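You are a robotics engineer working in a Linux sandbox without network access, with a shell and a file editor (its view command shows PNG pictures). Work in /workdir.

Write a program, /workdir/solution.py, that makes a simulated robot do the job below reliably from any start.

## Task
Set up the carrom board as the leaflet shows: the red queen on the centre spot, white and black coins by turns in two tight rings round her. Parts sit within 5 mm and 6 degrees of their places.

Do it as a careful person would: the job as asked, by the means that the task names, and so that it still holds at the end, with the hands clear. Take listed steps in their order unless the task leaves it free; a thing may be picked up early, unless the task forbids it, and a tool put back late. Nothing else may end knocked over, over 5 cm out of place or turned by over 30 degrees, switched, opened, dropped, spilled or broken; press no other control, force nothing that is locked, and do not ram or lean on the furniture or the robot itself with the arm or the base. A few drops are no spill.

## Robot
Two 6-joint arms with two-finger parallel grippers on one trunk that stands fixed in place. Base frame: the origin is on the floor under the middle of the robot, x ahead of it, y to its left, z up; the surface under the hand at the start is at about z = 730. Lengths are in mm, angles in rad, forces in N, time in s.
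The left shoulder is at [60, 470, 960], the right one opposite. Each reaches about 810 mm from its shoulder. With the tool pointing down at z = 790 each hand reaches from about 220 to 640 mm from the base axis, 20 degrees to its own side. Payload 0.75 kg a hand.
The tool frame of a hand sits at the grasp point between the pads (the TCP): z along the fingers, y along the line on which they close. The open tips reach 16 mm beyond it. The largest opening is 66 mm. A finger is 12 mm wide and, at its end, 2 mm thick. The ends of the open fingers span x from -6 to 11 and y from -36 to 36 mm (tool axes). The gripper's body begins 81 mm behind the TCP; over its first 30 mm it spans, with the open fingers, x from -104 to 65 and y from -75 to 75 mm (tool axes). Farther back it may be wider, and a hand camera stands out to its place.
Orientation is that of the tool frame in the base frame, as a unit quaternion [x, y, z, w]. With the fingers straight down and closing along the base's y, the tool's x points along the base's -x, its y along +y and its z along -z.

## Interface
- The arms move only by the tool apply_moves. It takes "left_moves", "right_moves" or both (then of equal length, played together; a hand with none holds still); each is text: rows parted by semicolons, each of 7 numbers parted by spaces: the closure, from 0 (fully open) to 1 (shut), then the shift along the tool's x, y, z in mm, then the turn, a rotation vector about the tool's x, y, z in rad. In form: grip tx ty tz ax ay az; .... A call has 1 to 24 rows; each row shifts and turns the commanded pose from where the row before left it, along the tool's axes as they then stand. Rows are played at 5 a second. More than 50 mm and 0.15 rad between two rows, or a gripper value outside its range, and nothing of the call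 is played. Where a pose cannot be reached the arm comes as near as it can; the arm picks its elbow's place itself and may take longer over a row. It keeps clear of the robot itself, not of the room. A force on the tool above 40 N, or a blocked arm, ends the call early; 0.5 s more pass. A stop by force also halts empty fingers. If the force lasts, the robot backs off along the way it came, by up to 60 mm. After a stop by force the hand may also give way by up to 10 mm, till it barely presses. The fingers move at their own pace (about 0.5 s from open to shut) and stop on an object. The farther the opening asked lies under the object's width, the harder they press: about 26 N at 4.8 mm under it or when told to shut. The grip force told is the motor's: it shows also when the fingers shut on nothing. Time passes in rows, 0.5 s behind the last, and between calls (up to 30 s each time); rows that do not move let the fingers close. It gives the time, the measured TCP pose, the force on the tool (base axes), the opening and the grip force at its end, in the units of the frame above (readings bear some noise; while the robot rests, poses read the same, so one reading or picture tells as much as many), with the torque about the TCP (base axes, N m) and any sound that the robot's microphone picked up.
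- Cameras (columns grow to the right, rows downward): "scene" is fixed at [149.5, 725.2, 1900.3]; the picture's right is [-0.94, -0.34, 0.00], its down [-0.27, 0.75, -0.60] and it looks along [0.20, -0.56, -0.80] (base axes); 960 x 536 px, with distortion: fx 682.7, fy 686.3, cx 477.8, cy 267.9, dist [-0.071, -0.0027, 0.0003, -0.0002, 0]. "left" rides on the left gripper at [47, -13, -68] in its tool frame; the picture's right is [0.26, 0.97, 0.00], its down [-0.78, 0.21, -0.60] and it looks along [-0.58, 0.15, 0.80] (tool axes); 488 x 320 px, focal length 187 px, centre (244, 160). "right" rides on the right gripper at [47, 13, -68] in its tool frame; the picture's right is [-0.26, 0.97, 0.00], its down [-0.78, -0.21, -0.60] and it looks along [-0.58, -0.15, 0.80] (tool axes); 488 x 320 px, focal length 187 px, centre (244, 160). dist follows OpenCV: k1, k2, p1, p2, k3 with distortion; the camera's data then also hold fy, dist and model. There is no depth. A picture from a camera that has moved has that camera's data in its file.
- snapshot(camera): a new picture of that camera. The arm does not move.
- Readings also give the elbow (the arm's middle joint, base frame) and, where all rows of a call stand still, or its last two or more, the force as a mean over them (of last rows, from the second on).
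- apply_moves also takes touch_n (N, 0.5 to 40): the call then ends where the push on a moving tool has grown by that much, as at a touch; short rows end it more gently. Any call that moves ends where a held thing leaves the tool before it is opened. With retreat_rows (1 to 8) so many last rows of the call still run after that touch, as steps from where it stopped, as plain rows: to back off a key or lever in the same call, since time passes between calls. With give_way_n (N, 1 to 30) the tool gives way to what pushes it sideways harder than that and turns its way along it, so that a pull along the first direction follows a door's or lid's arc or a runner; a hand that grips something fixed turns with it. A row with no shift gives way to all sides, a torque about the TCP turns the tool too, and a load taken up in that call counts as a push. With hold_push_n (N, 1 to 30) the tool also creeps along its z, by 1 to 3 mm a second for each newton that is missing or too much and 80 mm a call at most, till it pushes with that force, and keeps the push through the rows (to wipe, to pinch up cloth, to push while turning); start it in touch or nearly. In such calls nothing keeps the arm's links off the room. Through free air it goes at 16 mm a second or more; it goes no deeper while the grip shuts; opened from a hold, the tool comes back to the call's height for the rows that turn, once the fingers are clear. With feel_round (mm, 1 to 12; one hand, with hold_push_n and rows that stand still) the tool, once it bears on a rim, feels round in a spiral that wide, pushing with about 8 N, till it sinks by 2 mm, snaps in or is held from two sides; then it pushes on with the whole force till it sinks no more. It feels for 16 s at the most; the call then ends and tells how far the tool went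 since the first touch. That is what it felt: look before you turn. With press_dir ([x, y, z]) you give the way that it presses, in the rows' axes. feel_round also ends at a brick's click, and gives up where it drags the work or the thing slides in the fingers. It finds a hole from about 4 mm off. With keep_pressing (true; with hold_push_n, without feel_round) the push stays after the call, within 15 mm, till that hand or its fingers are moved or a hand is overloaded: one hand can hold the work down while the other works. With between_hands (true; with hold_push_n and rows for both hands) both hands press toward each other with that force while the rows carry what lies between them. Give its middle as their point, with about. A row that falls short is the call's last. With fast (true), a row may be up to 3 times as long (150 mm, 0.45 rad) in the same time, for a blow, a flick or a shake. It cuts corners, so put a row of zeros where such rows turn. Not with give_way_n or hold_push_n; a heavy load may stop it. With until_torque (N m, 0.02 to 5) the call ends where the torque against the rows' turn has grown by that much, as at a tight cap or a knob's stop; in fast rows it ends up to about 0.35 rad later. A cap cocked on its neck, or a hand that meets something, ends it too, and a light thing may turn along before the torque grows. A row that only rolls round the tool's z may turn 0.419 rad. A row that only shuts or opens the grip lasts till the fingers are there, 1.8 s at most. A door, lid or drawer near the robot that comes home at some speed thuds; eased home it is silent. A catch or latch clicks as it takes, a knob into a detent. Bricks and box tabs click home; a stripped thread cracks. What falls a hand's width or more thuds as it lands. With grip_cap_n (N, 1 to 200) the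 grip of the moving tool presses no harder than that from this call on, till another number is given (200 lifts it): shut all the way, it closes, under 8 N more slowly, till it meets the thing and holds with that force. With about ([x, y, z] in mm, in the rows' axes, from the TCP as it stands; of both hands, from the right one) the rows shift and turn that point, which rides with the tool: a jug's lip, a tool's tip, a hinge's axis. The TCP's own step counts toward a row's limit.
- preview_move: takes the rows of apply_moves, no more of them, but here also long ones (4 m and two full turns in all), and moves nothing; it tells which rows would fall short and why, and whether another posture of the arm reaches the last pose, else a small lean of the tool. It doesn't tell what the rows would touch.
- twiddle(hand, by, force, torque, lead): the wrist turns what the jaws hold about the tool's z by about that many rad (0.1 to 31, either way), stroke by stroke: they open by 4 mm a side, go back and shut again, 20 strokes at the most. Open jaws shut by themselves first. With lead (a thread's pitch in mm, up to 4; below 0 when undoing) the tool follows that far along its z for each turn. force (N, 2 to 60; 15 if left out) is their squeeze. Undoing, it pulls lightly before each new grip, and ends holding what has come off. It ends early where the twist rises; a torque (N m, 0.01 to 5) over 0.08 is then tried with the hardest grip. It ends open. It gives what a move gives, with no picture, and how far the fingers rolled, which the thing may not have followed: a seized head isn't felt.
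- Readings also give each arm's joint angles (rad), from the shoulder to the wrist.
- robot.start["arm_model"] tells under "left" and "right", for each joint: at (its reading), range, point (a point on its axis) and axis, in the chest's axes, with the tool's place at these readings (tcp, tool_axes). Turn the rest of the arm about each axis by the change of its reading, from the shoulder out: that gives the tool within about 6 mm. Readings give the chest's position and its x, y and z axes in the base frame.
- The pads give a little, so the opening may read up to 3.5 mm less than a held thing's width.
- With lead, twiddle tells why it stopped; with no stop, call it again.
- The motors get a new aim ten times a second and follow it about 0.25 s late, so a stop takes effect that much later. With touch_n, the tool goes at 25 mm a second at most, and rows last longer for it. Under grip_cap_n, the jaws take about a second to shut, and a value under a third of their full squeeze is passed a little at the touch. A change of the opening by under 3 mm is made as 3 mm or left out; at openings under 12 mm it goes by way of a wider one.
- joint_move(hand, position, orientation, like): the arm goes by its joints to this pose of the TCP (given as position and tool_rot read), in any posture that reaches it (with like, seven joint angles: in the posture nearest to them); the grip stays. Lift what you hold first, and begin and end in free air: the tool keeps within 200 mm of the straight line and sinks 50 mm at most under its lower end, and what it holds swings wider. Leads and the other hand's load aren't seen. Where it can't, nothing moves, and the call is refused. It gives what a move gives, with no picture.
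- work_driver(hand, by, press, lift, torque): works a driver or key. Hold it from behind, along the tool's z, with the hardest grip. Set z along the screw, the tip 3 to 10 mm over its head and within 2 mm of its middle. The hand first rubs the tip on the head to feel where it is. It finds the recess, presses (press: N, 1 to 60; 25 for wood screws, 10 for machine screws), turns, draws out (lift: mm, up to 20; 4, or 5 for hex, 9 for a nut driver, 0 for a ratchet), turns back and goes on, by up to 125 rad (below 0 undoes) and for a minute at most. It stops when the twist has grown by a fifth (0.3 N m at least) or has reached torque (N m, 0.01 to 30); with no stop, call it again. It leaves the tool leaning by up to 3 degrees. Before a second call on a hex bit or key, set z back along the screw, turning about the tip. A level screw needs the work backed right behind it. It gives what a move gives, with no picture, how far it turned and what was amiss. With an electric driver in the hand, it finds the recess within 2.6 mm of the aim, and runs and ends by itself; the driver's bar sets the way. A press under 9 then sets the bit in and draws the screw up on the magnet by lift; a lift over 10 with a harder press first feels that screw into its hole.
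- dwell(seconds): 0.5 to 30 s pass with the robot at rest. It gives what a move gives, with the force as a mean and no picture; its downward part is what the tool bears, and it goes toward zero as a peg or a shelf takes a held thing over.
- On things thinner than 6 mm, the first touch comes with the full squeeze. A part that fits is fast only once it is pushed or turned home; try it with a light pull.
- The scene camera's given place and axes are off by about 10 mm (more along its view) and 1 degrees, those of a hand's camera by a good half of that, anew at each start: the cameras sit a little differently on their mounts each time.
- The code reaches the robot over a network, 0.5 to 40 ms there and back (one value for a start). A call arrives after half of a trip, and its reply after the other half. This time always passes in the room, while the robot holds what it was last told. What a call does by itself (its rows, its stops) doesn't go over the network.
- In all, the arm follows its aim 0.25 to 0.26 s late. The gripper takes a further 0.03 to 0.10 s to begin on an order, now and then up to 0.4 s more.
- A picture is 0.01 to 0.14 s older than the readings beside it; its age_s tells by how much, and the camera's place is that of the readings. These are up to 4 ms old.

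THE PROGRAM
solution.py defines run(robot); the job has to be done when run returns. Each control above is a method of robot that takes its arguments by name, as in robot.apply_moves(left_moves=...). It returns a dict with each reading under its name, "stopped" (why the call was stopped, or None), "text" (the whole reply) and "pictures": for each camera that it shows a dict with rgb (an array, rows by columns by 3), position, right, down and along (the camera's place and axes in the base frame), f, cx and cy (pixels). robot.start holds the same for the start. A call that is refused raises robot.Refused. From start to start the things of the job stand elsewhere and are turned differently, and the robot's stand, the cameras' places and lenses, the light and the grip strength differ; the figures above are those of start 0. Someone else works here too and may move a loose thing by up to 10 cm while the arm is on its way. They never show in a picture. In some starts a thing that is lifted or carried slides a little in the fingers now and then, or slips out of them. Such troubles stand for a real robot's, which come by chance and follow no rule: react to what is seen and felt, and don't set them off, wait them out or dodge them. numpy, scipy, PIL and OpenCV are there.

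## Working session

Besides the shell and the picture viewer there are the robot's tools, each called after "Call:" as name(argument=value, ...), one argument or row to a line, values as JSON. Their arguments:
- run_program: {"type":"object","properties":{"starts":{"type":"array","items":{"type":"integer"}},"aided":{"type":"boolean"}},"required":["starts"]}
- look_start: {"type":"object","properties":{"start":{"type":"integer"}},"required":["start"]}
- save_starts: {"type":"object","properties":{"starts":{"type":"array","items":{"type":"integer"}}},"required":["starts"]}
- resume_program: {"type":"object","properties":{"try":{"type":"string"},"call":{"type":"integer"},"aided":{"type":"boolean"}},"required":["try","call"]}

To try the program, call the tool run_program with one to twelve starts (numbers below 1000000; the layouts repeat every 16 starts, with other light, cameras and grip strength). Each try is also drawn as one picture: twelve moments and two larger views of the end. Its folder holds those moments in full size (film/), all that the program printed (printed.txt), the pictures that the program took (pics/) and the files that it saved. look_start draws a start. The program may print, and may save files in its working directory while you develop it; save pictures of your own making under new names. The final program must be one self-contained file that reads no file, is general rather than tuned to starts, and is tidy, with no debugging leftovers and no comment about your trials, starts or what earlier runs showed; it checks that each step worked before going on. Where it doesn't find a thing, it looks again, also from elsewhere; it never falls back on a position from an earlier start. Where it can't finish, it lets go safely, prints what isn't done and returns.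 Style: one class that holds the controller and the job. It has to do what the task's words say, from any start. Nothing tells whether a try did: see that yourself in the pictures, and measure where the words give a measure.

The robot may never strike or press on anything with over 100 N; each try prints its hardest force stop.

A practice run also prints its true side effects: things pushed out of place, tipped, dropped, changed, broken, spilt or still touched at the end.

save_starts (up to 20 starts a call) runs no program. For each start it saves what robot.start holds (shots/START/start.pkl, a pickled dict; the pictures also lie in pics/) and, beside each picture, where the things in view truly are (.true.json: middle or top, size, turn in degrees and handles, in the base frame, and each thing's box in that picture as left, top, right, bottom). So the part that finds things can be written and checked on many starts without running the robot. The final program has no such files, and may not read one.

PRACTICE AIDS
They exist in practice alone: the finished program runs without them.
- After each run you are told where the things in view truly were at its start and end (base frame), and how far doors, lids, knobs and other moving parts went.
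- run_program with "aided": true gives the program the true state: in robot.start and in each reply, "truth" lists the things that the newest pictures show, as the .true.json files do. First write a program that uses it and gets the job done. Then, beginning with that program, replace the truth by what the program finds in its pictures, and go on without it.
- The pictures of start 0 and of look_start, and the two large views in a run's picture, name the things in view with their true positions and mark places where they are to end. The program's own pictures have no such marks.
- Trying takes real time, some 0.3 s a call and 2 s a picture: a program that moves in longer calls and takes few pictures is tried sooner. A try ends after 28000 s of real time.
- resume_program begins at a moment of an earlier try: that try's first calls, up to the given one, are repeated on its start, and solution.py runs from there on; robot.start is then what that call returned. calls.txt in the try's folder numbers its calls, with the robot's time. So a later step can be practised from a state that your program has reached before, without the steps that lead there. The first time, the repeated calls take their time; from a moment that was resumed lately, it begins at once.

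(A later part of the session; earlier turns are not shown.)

```bash
cd /workdir/src; ls -la; wc -l *.py; cat p1.py
```

```text
total 88
drwxr-xr-x  2 agent agent  4096 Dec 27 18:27 .
drwxr-xr-x 10 agent agent  4096 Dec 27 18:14 ..
-rw-r--r--  1 agent agent  3630 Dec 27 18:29 dbg.py
-rw-r--r--  1 agent agent   321 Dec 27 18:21 ed.py
-rwxr-xr-x  1 agent agent   156 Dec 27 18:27 lg.sh
-rwxr-xr-x  1 agent agent   261 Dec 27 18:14 mk.sh
-rw-r--r--  1 agent agent 11754 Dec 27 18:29 p1.py
-rw-r--r--  1 agent agent 13847 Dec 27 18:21 p2.py
-rw-r--r--  1 agent agent 11163 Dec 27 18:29 p3.py
-rw-r--r--  1 agent agent 11293 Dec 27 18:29 p4.py
-rw-r--r--  1 agent agent  2167 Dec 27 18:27 pic.py
-rw-r--r--  1 agent agent  2336 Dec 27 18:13 t1.py
-rw-r--r--  1 agent agent   978 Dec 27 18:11 t2.py
   63 dbg.py
    9 ed.py
  276 p1.py
  247 p2.py
  218 p3.py
  232 p4.py
   33 pic.py
   41 t1.py
   21 t2.py
 1140 total
"""Set up a carrom board: the queen in the centre, two rings of coins round her.

All places are in the board's frame (mm): the origin on the centre spot, x away
from the robot, z up.  The hand cameras find their pose from the marks printed
on the board, which corrects the joint readings.  The right hand lays every
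coin; the left hand sets those within its reach down on the board for it.
"""
from types import SimpleNamespace

import cv2
import numpy as np
from scipy.spatial.transform import Rotation

HANDS = ("left", "right")
SIDE = {"left": -1, "right": 1}
JOINTS = [0, 1, 3, 4, 5, 6]          # the third of the seven readings is no joint
WAIST, SHOULDER, ELBOW, FOREARM, WRIST = range(5)
FULL_OPEN = 66.0
WRIST_TO_TCP = 199.7
REACH = 588.0                        # shoulder to wrist, with the elbow still bent
LEAST_TILT, MOST_TILT = 0.33, 0.69   # of the fingers from the vertical
TRAVEL_HEIGHT = 42.0
PICK_OPENING, GRIP_OPENING, RELEASE_OPENING = 44.0, 24.8, 31.2
STAND_FRONT, STAND_TOP = 215.0, 850.0    # the robot's stand with a margin, base frame
HEEL = np.array([-6.2, 0.0, 17.0])   # lowest edge of the leaning fingers, tool axes

RADIUS, THICKNESS = 15.0, 8.0        # of a coin
PITCH = 31.2                         # between neighbours in the pattern
FRAME_INNER, FRAME_OUTER, FRAME_TOP = 220.0, 250.0, 14.0
TRAY_FLOOR, TABLE_TOP = -8.0, -14.0
POCKETS = np.array([(x, y) for x in (-198, 198) for y in (-198, 198)], float)
RED_DOTS = np.array([(0, 0)] + [(sx * x, sy * y) for x, y in ((154, 124), (124, 154))
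                                for sx in (-1, 1) for sy in (-1, 1)], float)
BLACK_LINE, RED_LINE, RED_EDGE = range(3)

LAY_BEARING = np.pi / 3              # along a row of the pattern, so the fingers pass between its coins
RELAY = np.array([-105.0, 125.0, 0.0])
PARKING = {"left": np.array([-110.0, 350.0, 90.0]), "right": np.array([-70.0, -260.0, 90.0])}
CALIBRATION = {"left": [(-110, 110, 70), (-70, 120, 60), (-120, 130, 140), (-100, 110, 60), (-160, 60, 80),
                        (-20, 190, 90)],
               "right": [(-40, -110, 60), (-110, -20, 60), (-60, -60, 130), (-110, 100, 60), (-140, -150, 60),
                         (40, -170, 70)]}
SURVEY = {"left": [(-50, 300, 130), (-170, 330, 130)], "right": [(-40, -340, 130), (-170, -350, 130)]}

# Rows of the estimated state: per arm the joint offsets, the camera's shift on
# its mount and the joints' play in the present pose; then the robot's base.
OFFSET, MOUNT, PLAY = ({"left": k, "right": k + 3} for k in range(3))
BASE = 6
ARM_SIGMA = [[0.02, 0.025, 0.03, 0.04, 0.04, 0.04], [0.012] * 3 + [7.0] * 3,
             [0.0007, 0.001, 0.001, 0.0015, 0.0015, 0.0015]]
BASE_SIGMA = [1e-5, 1e-5, 0.5, 300.0, 300.0, 1.5]


def turn(vector):
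    return cv2.Rodrigues(np.asarray(vector, float))[0]


def rotation_vector(matrix):
    skew = np.array([matrix[2, 1] - matrix[1, 2], matrix[0, 2] - matrix[2, 0], matrix[1, 0] - matrix[0, 1]]) / 2
    sine = np.linalg.norm(skew) + 1e-12
    return skew / sine * np.arctan2(sine, (np.trace(matrix) - 1) / 2)


def pose(position, rotation):
    result = np.eye(4)
    result[:3, :3], result[:3, 3] = rotation, position
    return result


def pose_from_axes(position, axes):
    return pose(position, Rotation.from_matrix(np.transpose(axes)).as_matrix())


def shifted(frame, step):
    """The frame, turned by step[:3] and shifted by step[3:]."""
    return pose(frame[:3, 3] + step[3:], turn(step[:3]) @ frame[:3, :3])


def step_between(start, end):
    return np.r_[rotation_vector(end[:3, :3] @ start[:3, :3].T), end[:3, 3] - start[:3, 3]]


def transform(frame, points):
    return np.asarray(points, float) @ frame[:3, :3].T + frame[:3, 3]


def heading(angle):
    """Level unit vectors."""
    return np.stack([np.cos(angle), np.sin(angle), np.zeros_like(angle, float)], -1)


def at_height(xy, z):
    xy = np.asarray(xy, float)[..., :2]
    return np.concatenate([xy, np.full(xy.shape[:-1] + (1,), z)], -1)


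def distance(a, b):
    """Level distance."""
    return np.linalg.norm(np.asarray(a)[..., :2] - np.asarray(b)[..., :2], axis=-1)


def project(view, camera, points):
    local = (np.asarray(points, float) - camera[:3, 3]) @ camera[:3, :3]
    return view.focal * local[..., :2] / np.maximum(local[..., 2:], 1.0) + view.centre


def on_plane(view, pixels, z):
    rays = at_height((pixels - view.centre) / view.focal, 1.0) @ view.camera[:3, :3].T
    return view.camera[:3, 3] + rays * (z - view.camera[2, 3]) / np.minimum(rays[..., 2:], -1e-3)


def sample(image, pixels):
    pixels = np.asarray(pixels, np.float32)
    return cv2.remap(image, pixels.reshape(-1, pixels.shape[-2], 2), None,
                     cv2.INTER_LINEAR).reshape(pixels.shape[:-1] + image.shape[2:])


def robust_fit(residuals, x, information, scale, noise):
    """Gauss-Newton against a zero-mean prior, blind to residuals well over scale."""
    for _ in range(4):
        errors = residuals(x)
        jacobian = np.stack([residuals(x + d) - errors for d in 1e-4 * np.eye(len(x))], 1) / 1e-4
        weights = (noise * (1 + (errors / scale) ** 2)) ** -2
        total = jacobian.T @ (weights[:, None] * jacobian) + information
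        x = x - np.linalg.solve(total, jacobian.T @ (weights * errors) + information @ x)
    return x, total, residuals(x)


def board_marks():
    """Points on the printed marks, each with its outward normal and its kind."""
    marks = []

    def circle(centre, radius, kind, count):
        normals = heading((np.arange(count) + 0.5) * 2 * np.pi / count)
        marks.append((at_height(centre, 0) + radius * normals, normals, np.full(count, kind)))

    def line(start, end, angle, count):
        marks.append((at_height(np.linspace(start, end, count), 0),
                      heading(np.full(count, angle)), np.full(count, BLACK_LINE)))

    circle((0, 0), 81.35, BLACK_LINE, 180)
    circle((0, 0), 77.0, RED_LINE, 120)
    for dot in RED_DOTS[1:]:
        circle(dot, 8.45, RED_EDGE, 14)
    for k in range(4):
        angle = k * np.pi / 2
        quarter = turn([0, 0, angle])[:2, :2]
        for x in (142, 166):
            line(quarter @ (x, -106), quarter @ (x, 106), angle, 44)
        line(quarter @ (112, 112), quarter @ (160, 160), angle - np.pi / 4, 16)
        circle(quarter @ (93.9, 93.9), 16.65, BLACK_LINE, 24)
    return [np.concatenate(part) for part in zip(*marks)]


def pattern():
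    """The places of the leaflet, in the order of laying: from the far side to the near."""
    places = [("red", np.zeros(3))]
    for k in range(6):
        angle = k * np.pi / 3
        places += [("black" if k % 2 else "white", PITCH * heading(angle)),
                   ("white", 2 * PITCH * heading(angle)),
                   ("black", np.sqrt(3) * PITCH * heading(angle + np.pi / 6))]
    places.sort(key=lambda place: (-round(place[1] @ heading(LAY_BEARING)), np.linalg.norm(place[1])))
    return [SimpleNamespace(kind=kind, at=at) for kind, at in places]


class Interrupted(Exception):
    """A step was cut short and has to be begun anew."""


class Unfinished(Exception):
    """The job cannot go on."""


class Carrom:
    """Controller and job."""

    def __init__(self, robot):
        self.robot = robot
        self.reading = robot.start
        self.model = robot.start["arm_model"]
        self.chest = np.array(robot.start["chest position"], float)
        self.marks, self.mark_normals, self.mark_kinds = board_marks()
        self.state = np.zeros((7, 6))
        self.covariance = np.diag(np.ravel(ARM_SIGMA * 2 + [BASE_SIGMA]) ** 2)
        self.state[BASE, 3:] = -550.0, 100.0, -744.0
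        self.flange, self.nominal_mount = {}, {}
        for hand in HANDS:
            picture = robot.start["pictures"][hand]
            self.flange[hand] = pose_from_axes(self.model[hand]["tcp"], self.model[hand]["tool_axes"])
            camera = pose_from_axes(picture["position"], [picture[axis] for axis in ("right", "down", "along")])
            self.nominal_mount[hand] = np.linalg.inv(self.forward(hand, self.joints(hand))) @ camera
        self.places, self.coins, self.queen_laid = pattern(), [], False
        self.aim = {hand: self.joints(hand) for hand in HANDS}
        self.way = {hand: np.ones(6) for hand in HANDS}
        self.extra_lag = {hand: np.zeros((2, 6)) for hand in HANDS}
        self.command = dict.fromkeys(HANDS)
        self.opening = dict.fromkeys(HANDS, FULL_OPEN)
        self.held = dict.fromkeys(HANDS)

    # ---- Where the hands truly are

    def joints(self, hand):
        return np.array(self.reading[hand + "_joint angles"], float)[JOINTS]

    def true_joints(self, hand):
        return self.joints(hand) + self.state[OFFSET[hand]] + self.state[PLAY[hand]]

    def width(self, hand):
        return self.reading[hand + "_grip_width"]

    def forward(self, hand, angles):
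        """The tool's pose in the base frame at these joint angles."""
        model = self.model[hand]
        frame = pose(self.chest, np.eye(3))
        for angle, joint in zip(angles, JOINTS):
            point = np.array(model["point"][joint])
            rotation = turn(np.array(model["axis"][joint]) * (angle - model["at"][joint]))
            frame = frame @ pose(point - rotation @ point, rotation)
        return frame @ self.flange[hand]

    def base(self):
        return shifted(np.eye(4), self.state[BASE])

    def tool(self, hand, angles=None):
        return self.base() @ self.forward(hand, self.true_joints(hand) if angles is None else angles)

    def heel(self, hand, angles=None):
        return transform(self.tool(hand, angles), HEEL)

    def mount(self, hand):
        return shifted(self.nominal_mount[hand], self.state[MOUNT[hand]])

    def camera(self, hand):
        return self.tool(hand) @ self.mount(hand)

    def loosen(self, row, sigma):
        """Forget how well one row of the state is known."""
        rows = slice(6 * row, 6 * row + 6)
        self.covariance[rows] = self.covariance[:, rows] = 0
        self.covariance[rows, rows] = np.diag(np.square(sigma))

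    def fuse(self, view, predict, match, reaches, least):
        """Kalman update from points of known place that are found in a picture.

        predict() is the camera's pose by the state; match(camera, reach) gives
        the points, their pixels and the directions along which these hold.
        The update is made only if at least so many of them agree.
        """
        prior, state = predict(), self.state
        columns = []
        for nudge in 1e-4 * np.eye(state.size):
            self.state = state + nudge.reshape(state.shape)
            columns.append(step_between(prior, predict()) / 1e-4)
        self.state = state
        jacobian = np.transpose(columns)
        spread = jacobian @ self.covariance @ jacobian.T
        information, step = np.linalg.inv(spread), np.zeros(6)
        for reach in reaches:
            points, pixels, normals = match(shifted(prior, step), reach)
            if len(points) < least:
                return False
            scale = max(0.4, reach / 4)
            step, total, errors = robust_fit(
                lambda x: ((project(view, shifted(prior, x), points) - pixels) * normals).sum(1),
                step, information, scale, min(2 * scale, 2.0))
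        if (np.abs(errors) < 1.75 * scale).sum() < max(least, len(errors) / 2):
            return False
        gain = self.covariance @ jacobian.T @ information
        for _ in range(3):
            missing = step_between(predict(), shifted(prior, step))
            self.state = self.state + (gain @ missing).reshape(state.shape)
        self.covariance = self.covariance - gain @ (spread - np.linalg.inv(total)) @ gain.T
        self.covariance = (self.covariance + self.covariance.T) / 2
        return True
```

```bash
cd /workdir/src; cat p2.py
```

```text
    # ---- Seeing the board and the fingers

    def picture(self, hand):
        """A new picture, as maps of the features that marks and coins show in."""
        shot = self.robot.snapshot(camera=hand)["pictures"][hand]
        image = cv2.GaussianBlur(np.float32(shot["rgb"]), (0, 0), 0.7) + 4
        red, green, blue = cv2.split(image)
        ground = cv2.morphologyEx(image, cv2.MORPH_CLOSE, np.ones((7, 7), np.uint8))
        wood = cv2.erode(np.uint8((ground[..., 0] > 55) & (ground[..., 1] > 0.6 * ground[..., 0])), None)
        ink = (1 - image / ground) * wood[..., None]
        redness = (red - green) / (red + green + 20)
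        warmth = (red - blue) / max(np.percentile(red - blue, 85), 30)
        view = SimpleNamespace(
            hand=hand, image=image, focal=shot["f"], centre=np.array([shot["cx"], shot["cy"]]),
            camera=self.camera(hand), on_board=False, redness=redness,
            black_ink=ink[..., 0], red_ink=1.5 * np.maximum(ink[..., 1] - ink[..., 0], 0),
            likeness={"white": np.log(blue + 10), "red": 1.5 * redness, "black": -warmth})
        view.clear = self.clear_of_fingers(view)
        return view

    def clear_of_fingers(self, view):
        """Mask of the pixels that the hand's own fingers do not hide."""
        hulls = ([(-6, 5.5, 1, 16.5), (-14, 14, 22, -30), (-20, 12, 34, -62)],
                 [(-14, 18, 30, -38), (-14, 20, 40, -62)])
        mask = np.ones(view.image.shape[:2], np.uint8)
        for side in (-1, 1):
            for hull in hulls:
                corners = [(x, side * (self.width(view.hand) / 2 + y), z)
                           for back, front, thick, z in hull for x in (back, front) for y in (0, thick)]
                pixels = np.clip(project(view, self.mount(view.hand), corners), -3000, 3000)
                cv2.fillConvexPoly(mask, cv2.convexHull(np.int32(pixels.round())), 0)
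        mask[[0, -1]] = mask[:, [0, -1]] = 0
        return np.float32(cv2.erode(mask, np.ones((5, 5), np.uint8)))

    @staticmethod
    def cross_sections(view, camera, points, normals, reach):
        """Short rows of pixels across a level curve: the pixels, their normals, the rows."""
        pixels = project(view, camera, points)
        along = project(view, camera, points + 0.3 * np.cross((0, 0, 1), normals)) - pixels
        across = along[:, ::-1] * (-1, 1) / (np.linalg.norm(along, axis=1, keepdims=True) + 1e-9)
        offsets = np.arange(-reach - 1, reach + 1.01, 0.5)
        return across, pixels[:, None] + offsets[:, None] * across[:, None]

    @staticmethod
    def peaks(rows, values, least):
        """The best peak of each row, the middle being favoured: its pixel and whether it counts."""
        count = values.shape[1]
        favour = np.exp(-0.5 * np.linspace(-1, 1, count) ** 2)
        inner = values[:, 1:-1]
        is_peak = (inner >= values[:, :-2]) & (inner >= values[:, 2:])
        best = np.argmax(inner * is_peak * favour[1:-1], 1) + 1
        row = np.arange(len(values))
        before, top, after = (values[row, best + k] for k in (-1, 0, 1))
        fraction = np.clip(0.5 * (before - after) / np.minimum(before - 2 * top + after, -1e-6), -1, 1)
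        pixels = rows[row, best] + fraction[:, None] * (rows[:, 1] - rows[:, 0])
        return pixels, is_peak[row, best - 1] & (top > least)

    def match_marks(self, view, camera, reach):
        seen = sample(view.clear, project(view, camera, self.marks)) > 0.5
        for coin in self.coins:
            seen &= distance(self.marks, coin.at) > RADIUS + 4
        if not seen.any():
            return [], [], []
        points, kinds = self.marks[seen], self.mark_kinds[seen]
        across, rows = self.cross_sections(view, camera, points, self.mark_normals[seen], reach)
        normal = across[:, None]

        def smooth(image, shift=0.0):
            return sum(sample(image, rows + shift * normal + k * normal[..., ::-1] * (1, -1))
                       for k in (-1, 0, 1)) / 3

        edge = (smooth(view.redness, -1) - smooth(view.redness, 1)) * (smooth(view.redness, -2.5) > 0.3)
        values = np.choose(kinds[:, None], [smooth(view.black_ink), smooth(view.red_ink), edge])
        pixels, found = self.peaks(rows, values, 0.07)
        return points[found], pixels[found], across[found]

    def track_board(self, view, reaches, least):
        view.on_board = self.fuse(view, lambda: self.camera(view.hand),
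                                  lambda camera, reach: self.match_marks(view, camera, reach), reaches, least)
        view.camera = self.camera(view.hand)
        return view.on_board

    def look(self, hand):
        """A new picture, with the hand's pose corrected by the marks that it shows."""
        view = self.picture(hand)
        if not self.track_board(view, (5, 3, 2), 40):
            self.track_board(view, (14, 9, 6, 4, 2, 2), 60)
        return view

    def find_board(self, view, least):
        """Find the board anywhere in a picture: roughly by its red dots, then by all marks."""
        _, _, boxes, pixels = cv2.connectedComponentsWithStats(np.uint8(view.redness * view.clear > 0.3))
        pixels = pixels[1:][boxes[1:, cv2.CC_STAT_AREA] >= 10]
        blobs = on_plane(view, pixels, 0.0)[:, :2]
        best, points, found = 0.0, [], []
        for yaw in np.linspace(-0.6, 0.6, 25):
            dots = RED_DOTS @ turn([0, 0, yaw])[:2, :2].T
            for shift in (blobs[:, None] - dots).reshape(-1, 2):
                gaps = distance((dots + shift)[:, None], blobs)
                score = np.exp(-0.5 * (gaps.min(1) / 12) ** 2).sum() - np.hypot(*shift) / 400 - abs(yaw)
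                if score > best:
                    near = gaps.min(1) < 22
                    best, points, found = score, at_height(RED_DOTS[near], 0), pixels[gaps.argmin(1)[near]]
        if len(points) < least:
            return False
        pairs = np.repeat(points, 2, 0), np.repeat(found, 2, 0), np.tile(np.eye(2), (len(points), 1))
        saved = self.state.copy(), self.covariance.copy()
        if (self.fuse(view, lambda: self.camera(view.hand), lambda *_: pairs, (400, 60, 16, 10), 2 * least)
                and self.track_board(view, (10, 6, 4, 2, 2), 90)):
            return True
        self.state, self.covariance = saved
        return False

    def fingertip_edges(self, view, side):
        """The two edges that a fingertip shows against the board, for fuse."""
        corners = np.array([(5.0, side * (self.width(view.hand) / 2 + thick), 16.0) for thick in (2, 0)])
        origin = project(view, self.mount(view.hand), corners[1]) - (45, 40)
        red = view.image[..., 0]
        patch = sample(red, origin + np.stack(np.meshgrid(*[np.arange(0, 90, 0.25)] * 2), -1))
        dark = cv2.threshold(np.uint8(np.minimum(patch, 160)), 0, 1, cv2.THRESH_BINARY_INV | cv2.THRESH_OTSU)[1]
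        dark = cv2.morphologyEx(dark, cv2.MORPH_OPEN, cv2.getStructuringElement(cv2.MORPH_ELLIPSE, (11, 11)))
        labels = cv2.connectedComponents(dark)[1]
        border = labels[:, 0 if side < 0 else -1]
        if not border.any():
            return []
        finger = np.uint8(labels == np.bincount(border[border > 0]).argmax())
        outline = max(cv2.findContours(finger, cv2.RETR_EXTERNAL, cv2.CHAIN_APPROX_NONE)[0], key=len)[:, 0]
        outline = origin + np.roll(outline, -np.argmax(outline @ (-0.6 * side, -0.8)), 0) / 4
        if len(outline) < 200:
            return []
        front, end = sorted((outline[16:60], outline[-60:-16]), key=lambda edge: -side * edge[:, 0].mean())
        edges = []
        for corner, edge in zip(corners, (front, end[np.linalg.norm(end - outline[0], axis=1) < 12])):
            if len(edge) < 10:
                continue
            normal = np.linalg.svd(edge - edge.mean(0))[2][1]
            rows = edge[:, None] + np.arange(-3, 3.01, 0.5)[:, None] * normal
            edge = self.peaks(rows, np.abs(sample(red, rows + normal / 2) - sample(red, rows - normal / 2)), 0)[0]
            edges.append((corner, edge.mean(0), np.linalg.svd(edge - edge.mean(0))[2][1]))
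        return edges

    def fit_mount(self, view, edges):
        """Find how the camera sits on the hand from the fingertips' edges."""
        found = [np.array(part) for part in zip(*edges)]
        return len(edges) >= 10 and self.fuse(view, lambda: self.mount(view.hand), lambda *_: found,
                                              (200, 20, 8, 4, 2.4), 9)

    # ---- Seeing coins

    @staticmethod
    def coin_outline(kind, at, eye):
        """Points of the coin's outline as seen from eye: a white one shows only its top's rim."""
        normals = heading(np.arange(60) * np.pi / 30)
        if kind == "white":
            return at + 14.3 * normals + (0, 0, 7.3), normals
        rounding = 1.5
        rim = at + (14.4 - rounding) * normals
        slant = ((eye - rim) * normals).sum(1) / (eye[2] - at[2] - THICKNESS / 2)
        bulge = (normals - slant[:, None] * (0, 0, 1)) / np.hypot(1, slant)[:, None]
        return rim + rounding * bulge + np.where(slant > 0, rounding, THICKNESS - rounding)[:, None] * (0, 0, 1), normals

    def fit_coin(self, view, kind, guess, height_sigma=0.3, slack=3.0):
        """The coin of this kind within about slack of guess (its underside's middle), or None."""
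        eye, likeness = view.camera[:3, 3], view.likeness[kind]
        information, shift = np.diag(np.array([10.0, 10.0, height_sigma]) ** -2), np.zeros(3)
        for reach in (max(3, slack * view.focal / np.linalg.norm(eye - guess)), 3, 2):
            points, normals = self.coin_outline(kind, guess + shift, eye)
            across, rows = self.cross_sections(view, view.camera, points, normals, reach)
            clear = sample(view.clear, rows) > 0.5
            drop = sample(likeness, rows - across[:, None]) - sample(likeness, rows + across[:, None])
            pixels, found = self.peaks(rows, drop * clear, 0.06)
            visible = clear[:, clear.shape[1] // 2]
            found &= visible
            if found.sum() < 15:
                return None
            points, pixels, across = points[found] - shift, pixels[found], across[found]
            scale = max(0.6, reach / 3)
            shift, _, errors = robust_fit(
                lambda x: ((project(view, view.camera, points + x) - pixels) * across).sum(1),
                shift, information, scale, 1.5 * scale)
        agree = (np.abs(errors) < 1).sum()
        at = guess + shift
        if agree < max(15, 0.5 * visible.sum()) or self.colour(view, at) != kind:
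            return None
        return SimpleNamespace(kind=kind, at=at, support=agree / len(visible))

    def colour(self, view, at):
        """The kind of coin that the colours at this place speak for."""
        spokes = heading(np.arange(24) * np.pi / 12)

        def colours(radii, z):
            pixels = project(view, view.camera, at + np.vstack([r * spokes for r in radii]) + (0, 0, z))
            return sample(view.image, pixels)[sample(view.clear, pixels) > 0.5]

        inside = colours((3, 6, 9, 12), THICKNESS)
        if len(inside) < 20:
            return None
        red, green, blue = np.median(inside, 0)
        if red > 1.8 * green and red > 50:
            return "red"
        around = colours((22, 30, 45, 70, 100), 0)
        around = around[(around[:, 0] > 50) & (around[:, 0] < 1.7 * around[:, 1]) & (around[:, 0] > 1.25 * around[:, 2])]
        if len(around) < 8:
            return None
        if red < 0.55 * np.median(around[:, 0]) and red - blue < 0.3 * np.median(around[:, 0] - around[:, 2]):
            return "black"
        if red > 0.5 * np.median(around[:, 0]) and blue / red > 1.1 * np.percentile(around[:, 2] / around[:, 0], 30):
            return "white"
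        return None

    @staticmethod
    def floor_level(xy):
        """The height that a coin is likely to lie at."""
        out = np.abs(xy[:2]).max()
        return 0.0 if out < FRAME_INNER else FRAME_TOP if out < FRAME_OUTER else TRAY_FLOOR

    def find_coins(self, view, middle, span):
        """All coins that the picture shows within span of middle."""
        steps = np.arange(-span - 20, span + 21.0)
        grid = at_height(np.stack(np.meshgrid(steps, steps), -1) + middle[:2], self.floor_level(middle) + 6)
        pixels = project(view, view.camera, grid)
        clear = cv2.erode(sample(view.clear, pixels), None)
        dx, dy = np.meshgrid(*[np.arange(-19.0, 20)] * 2)
        radius = np.hypot(dx, dy) + 1e-6
        ring = np.exp(-0.5 * ((radius - RADIUS) / 1.2) ** 2)
        ring /= ring.sum()
        visible = cv2.filter2D(clear, -1, ring)
        coins = []
        for kind, likeness in view.likeness.items():
            gy, gx = np.gradient(cv2.GaussianBlur(sample(likeness, pixels), (0, 0), 0.8))
            weight = clear / (np.hypot(gx, gy) + 0.03)
            score = -(cv2.filter2D(gx * weight, -1, ring * dx / radius)
                      + cv2.filter2D(gy * weight, -1, ring * dy / radius)) / np.maximum(visible, 0.6)
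            for top in grid[(score > 0.2) & (score == cv2.dilate(score, np.ones((15, 15))))]:
                level = self.floor_level(top)
                guess = at_height(on_plane(view, project(view, view.camera, top), level + 6), level)
                if distance(guess, POCKETS).min() < 14 or guess[0] > FRAME_OUTER:
                    continue
                coin = self.fit_coin(view, kind, guess, 0.3 if level == 0 else 4.0)
                if coin and kind == "red" and distance(coin.at, (0, 0)) < 8 and not self.queen_laid:
                    continue
                if coin and distance(coin.at, middle) < span:
                    coins.append(coin)
        coins.sort(key=lambda coin: -coin.support)
        return [coin for k, coin in enumerate(coins)
                if all(distance(coin.at, other.at) > 22 for other in coins[:k])]
```

```bash
cd /workdir/src; cat p3.py
```

```text
    # ---- Moving

    @staticmethod
    def orientation(bearing, tilt):
        """Fingers leaning towards bearing, the camera on their far side."""
        return turn([0, 0, bearing]) @ turn([0, np.pi - tilt, 0]) @ turn([0, 0, np.pi])

    def stance(self, hand, angles=None):
        """The hand's pose as x, y, z of its heel, bearing and tilt."""
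        tool = self.tool(hand, angles)
        return np.r_[transform(tool, HEEL), np.arctan2(tool[0, 1], -tool[1, 1]), np.arccos(-tool[2, 2])]

    def tool_at(self, stance):
        rotation = self.orientation(*stance[3:])
        return pose(stance[:3] - rotation @ HEEL, rotation)

    def shoulder(self, hand):
        return transform(self.base(), self.chest + self.model[hand]["point"][1])

    def azimuth(self, hand, point):
        way = point[:2] - self.shoulder(hand)[:2]
        return np.arctan2(way[1], way[0])

    def stretch(self, hand, stance):
        """How far the wrist would be from the shoulder."""
        return np.linalg.norm(transform(self.tool_at(stance), (0, 0, -WRIST_TO_TCP)) - self.shoulder(hand))

    def least_tilt(self, hand, point, bearing):
        """The least tilt at which the hand reaches a coin at this point, or None."""
        for tilt in np.arange(LEAST_TILT, MOST_TILT + 1e-3, 0.01):
            heel = point - self.grip_offset(tilt) * heading(bearing)
            if self.stretch(hand, np.r_[heel, bearing, tilt]) < REACH:
                return tilt
        return None

    def easy_bearing(self, hand, point):
        """Close in, the fingers lean across the arm, or they would line up with the forearm."""
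        across = np.interp(distance(point, self.shoulder(hand)), (280, 600), (1.05, 0.35))
        return self.azimuth(hand, point) + SIDE[hand] * across

    def easy_stance(self, hand, point, tilt=0.0):
        """A stance at this point with the wrist well within its range."""
        bearing = self.easy_bearing(hand, point)
        return np.r_[point, bearing, max(tilt, self.least_tilt(hand, point, bearing) or MOST_TILT)]

    @staticmethod
    def descend_error(error, angles, free):
        """Damped Newton steps on the free joints."""
        angles = np.array(angles, float)
        for _ in range(40):
            now = error(angles)
            if np.abs(now).max() < 0.02:
                break
            jacobian = np.stack([error(angles + d) - now for d in 1e-5 * np.eye(6)[free]], 1) / 1e-5
            step = np.linalg.solve(jacobian.T @ jacobian + 4 * np.eye(len(free)), jacobian.T @ now)
            angles[free] -= step * min(1, 0.3 / np.abs(step).max())
        return angles

    def solve(self, hand, stance, seed=(0.3, 0.3, 1.5, 0.2, 1.0, 2.6)):
        """The true joint angles for a stance, drawn in if it is out of reach."""
        goal = self.tool_at(stance)
        outward = transform(goal, (0, 0, -WRIST_TO_TCP)) - self.shoulder(hand)
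        goal[:3, 3] -= outward * max(0, 1 - (REACH + 3) / np.linalg.norm(outward))
        return self.descend_error(
            lambda angles: step_between(goal, self.tool(hand, angles)) * (200, 200, 200, 1, 1, 1),
            seed, list(range(6)))

    def swing(self, hand, angles, point, keep_shoulder=False):
        """The angles that bring the heel to a point nearby with the fewest and smoothest joints."""
        outward = WRIST if abs(angles[FOREARM]) < 0.5 and angles[ELBOW] < 1.6 else ELBOW
        free = [WAIST, outward] if keep_shoulder else [WAIST, outward, SHOULDER]
        return self.descend_error(lambda q: (self.heel(hand, q) - point)[:len(free)], angles, free)

    def lag(self, hand, angles, way):
        """How far each joint's aim must lie from where friction and load will let it stop.

        A joint that is to stand still is aimed at the middle of its slack,
        but for the shoulder, whose slack is too wide to cross for nothing.
        """
        lever = distance(self.heel(hand, angles), self.shoulder(hand)) / 500
        rising = np.array([2.5, -5, -2, 3.5, 3.5, 3.5]) / 1000 + self.extra_lag[hand][0]
        falling = np.array([-2.5, -12 - 31 * lever, -13, -3.5, -3.5, -3.5]) / 1000 + self.extra_lag[hand][1]
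        still = (rising + falling) / 2
        still[SHOULDER] = rising[SHOULDER] - 0.006
        return np.select([way > 0, way < 0], [rising, falling], still)

    def rows_to(self, hand, goal):
        """Rows that take the commanded pose to goal."""
        step = step_between(self.command[hand], goal)
        count = int(max(np.linalg.norm(step[:3]) / 0.14, np.linalg.norm(step[3:]) / 48)) + 1
        rows = []
        for _ in range(count):
            axes = self.command[hand][:3, :3]
            rows.append(np.r_[step[3:] @ axes, step[:3] @ axes] / count)
            self.command[hand] = shifted(self.command[hand], step / count)
        return rows

    def take_reading(self, hand, reading):
        moved = np.abs(np.array(reading[hand + "_joint angles"])[JOINTS] - self.joints(hand)).max()
        self.reading = reading
        self.state[PLAY[hand]] = 0
        self.loosen(PLAY[hand], ARM_SIGMA[2])
        rows = np.arange(6) + 6 * OFFSET[hand]
        self.covariance[rows, rows] += (0.0015 * moved) ** 2

    def play(self, hand, rows):
        closure = 1 - self.opening[hand] / FULL_OPEN
        lines = [" ".join(f"{value:.6f}" for value in (closure, *row)) for row in rows]
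        for first in range(0, len(lines), 24):
            self.take_reading(hand, self.robot.apply_moves(**{hand + "_moves": ";".join(lines[first:first + 24])}))
            if self.reading["stopped"]:
                self.command[hand] = None
                raise Interrupted(f"the {hand} arm stopped: {self.reading['stopped']}")

    def drive(self, hand, path, learn=True):
        """Run through these true joint angles, each joint aimed past its friction."""
        here = self.true_joints(hand)
        offset = here - self.joints(hand)
        rows, travel = [], np.zeros(6)
        for angles in path:
            move = angles - here
            way = np.sign(move) * (np.abs(move) > 2e-4)
            usual = self.lag(hand, angles, way)
            same = way == self.way[hand]
            local = self.aim[hand] - (here - offset) - self.lag(hand, here, self.way[hand])
            local = np.where(same | (way == 0), local, np.clip(local, -0.004, 0.004))
            self.aim[hand] = angles - offset + usual + np.exp(-np.abs(move) / 0.02) * local
            rows += self.rows_to(hand, self.forward(hand, self.aim[hand]))
            self.way[hand], here, travel = way, angles, move + same * travel
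        self.play(hand, rows + [np.zeros(6)])
        if learn:
            surprise = np.clip(self.aim[hand] - self.joints(hand) - usual, -0.008, 0.008)
            self.extra_lag[hand] += 0.15 * surprise * [travel > 0.015, travel < -0.015]

    @staticmethod
    def divided(start, end, step):
        count = int(np.max(np.abs(end - start) / step)) + 1
        return list(np.linspace(start, end, count + 1)[1:])

    def route(self, hand, stances):
        """Joint angles along straight lines through these stances."""
        path, here = [self.true_joints(hand)], self.stance(hand)
        for stance in stances:
            for between in self.divided(here, stance, np.array([28, 28, 15, 0.1, 0.08])):
                path += self.divided(path[-1], self.solve(hand, between, path[-1]), 0.11)
            here = stance
        return path[1:]

    def over(self, hand, stance, round_pattern=False):
        """Stances that lead to this one at a height clear of the frame."""
        here = self.stance(hand)
        start, end = here.copy(), stance.copy()
        start[2], end[2] = max(here[2], TRAVEL_HEIGHT), max(stance[2], TRAVEL_HEIGHT)
        way = [start, end]
        if round_pattern:
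            way = np.linspace(start, end, int(distance(start, end) / 50) + 2)
            angles = np.linspace(*(np.arctan2(p[1], p[0]) % (2 * np.pi) for p in (start, end)), len(way))
            radii = np.linspace(*(np.hypot(p[0], p[1]) for p in (start, end)), len(way))
            way[:, :2] = radii[:, None] * heading(angles)[:, :2]
        return [*way[int(here[2] > TRAVEL_HEIGHT - 12):], *[stance] * int(stance[2] < TRAVEL_HEIGHT)]

    def travel(self, hand, stance):
        self.drive(hand, self.route(hand, self.over(hand, stance)))

    def approach(self, hand, stance, short, height, lane=0.0):
        """Go to a pose short of a stance and above it, from which nudges lead to it."""
        back = np.r_[-heading(stance[3]), 0, 0]
        above = stance + (short + 8) * back + (0, 0, height + 16, 0, 0)
        if lane:
            entry = above + lane * back
            entry[2] = max(entry[2], TRAVEL_HEIGHT)
            path = self.route(hand, self.over(hand, entry, round_pattern=True) + [above])
        else:
            path = self.route(hand, self.over(hand, above))
        goal = self.swing(hand, self.solve(hand, stance, path[-1]), (stance + short * back)[:3] + (0, 0, height))
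        self.drive(hand, path + self.divided(path[-1], goal, 0.05))

    def nudge(self, hand, point, pace=0.025, learn=True):
        """A short, exact move of the heel; the shoulder is spared a slight rise, as it sticks."""
        here = self.true_joints(hand)
        goal = self.swing(hand, here, point)
        if -0.005 < goal[SHOULDER] - here[SHOULDER] < 0:
            goal = self.swing(hand, here, point, keep_shoulder=True)
        self.drive(hand, self.divided(here, goal, pace), learn)

    def withdraw(self, hand, short, height):
        """Draw the hand up and back, after taking up the shoulder's slack."""
        here, stance = self.true_joints(hand), self.stance(hand)
        path = [here - slack * np.eye(6)[SHOULDER] for slack in (0.001, 0.002)]
        for fraction in (0.06, 0.13, 0.22, 0.35, 0.6, 1):
            point = stance[:3] + fraction * (-short * heading(stance[3]) + (0, 0, height))
            path.append(self.swing(hand, path[-1], point))
        self.drive(hand, path)

    def set_opening(self, hand, opening):
        self.opening[hand] = opening
        self.play(hand, [np.zeros(6)] * 2)

    def jump(self, hand, stance):
        """Go to a stance by the joints, which also sets the commanded pose anew."""
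        angles = self.solve(hand, stance) - self.state[OFFSET[hand]]
        goal = self.forward(hand, angles)
        self.take_reading(hand, self.robot.joint_move(
            hand=hand, position=goal[:3, 3].tolist(), like=np.insert(angles, 2, 0).tolist(),
            orientation=Rotation.from_matrix(goal[:3, :3]).as_quat().tolist()))
        if self.reading["stopped"]:
            raise Interrupted(f"the {hand} arm stopped: {self.reading['stopped']}")
        self.command[hand], self.aim[hand], self.way[hand] = goal, angles, np.zeros(6)

    def recover(self, hand):
        """After a stop: rise, and set the commanded pose anew."""
        self.command[hand] = self.forward(hand, self.joints(hand))
        rows = []
        for _ in range(4):
            rows += self.rows_to(hand, shifted(self.command[hand], np.array([0, 0, 0, 0, 0, 20.0])))
        self.play(hand, rows)
        self.jump(hand, self.stance(hand) + (0, 0, 20, 0, 0))
```

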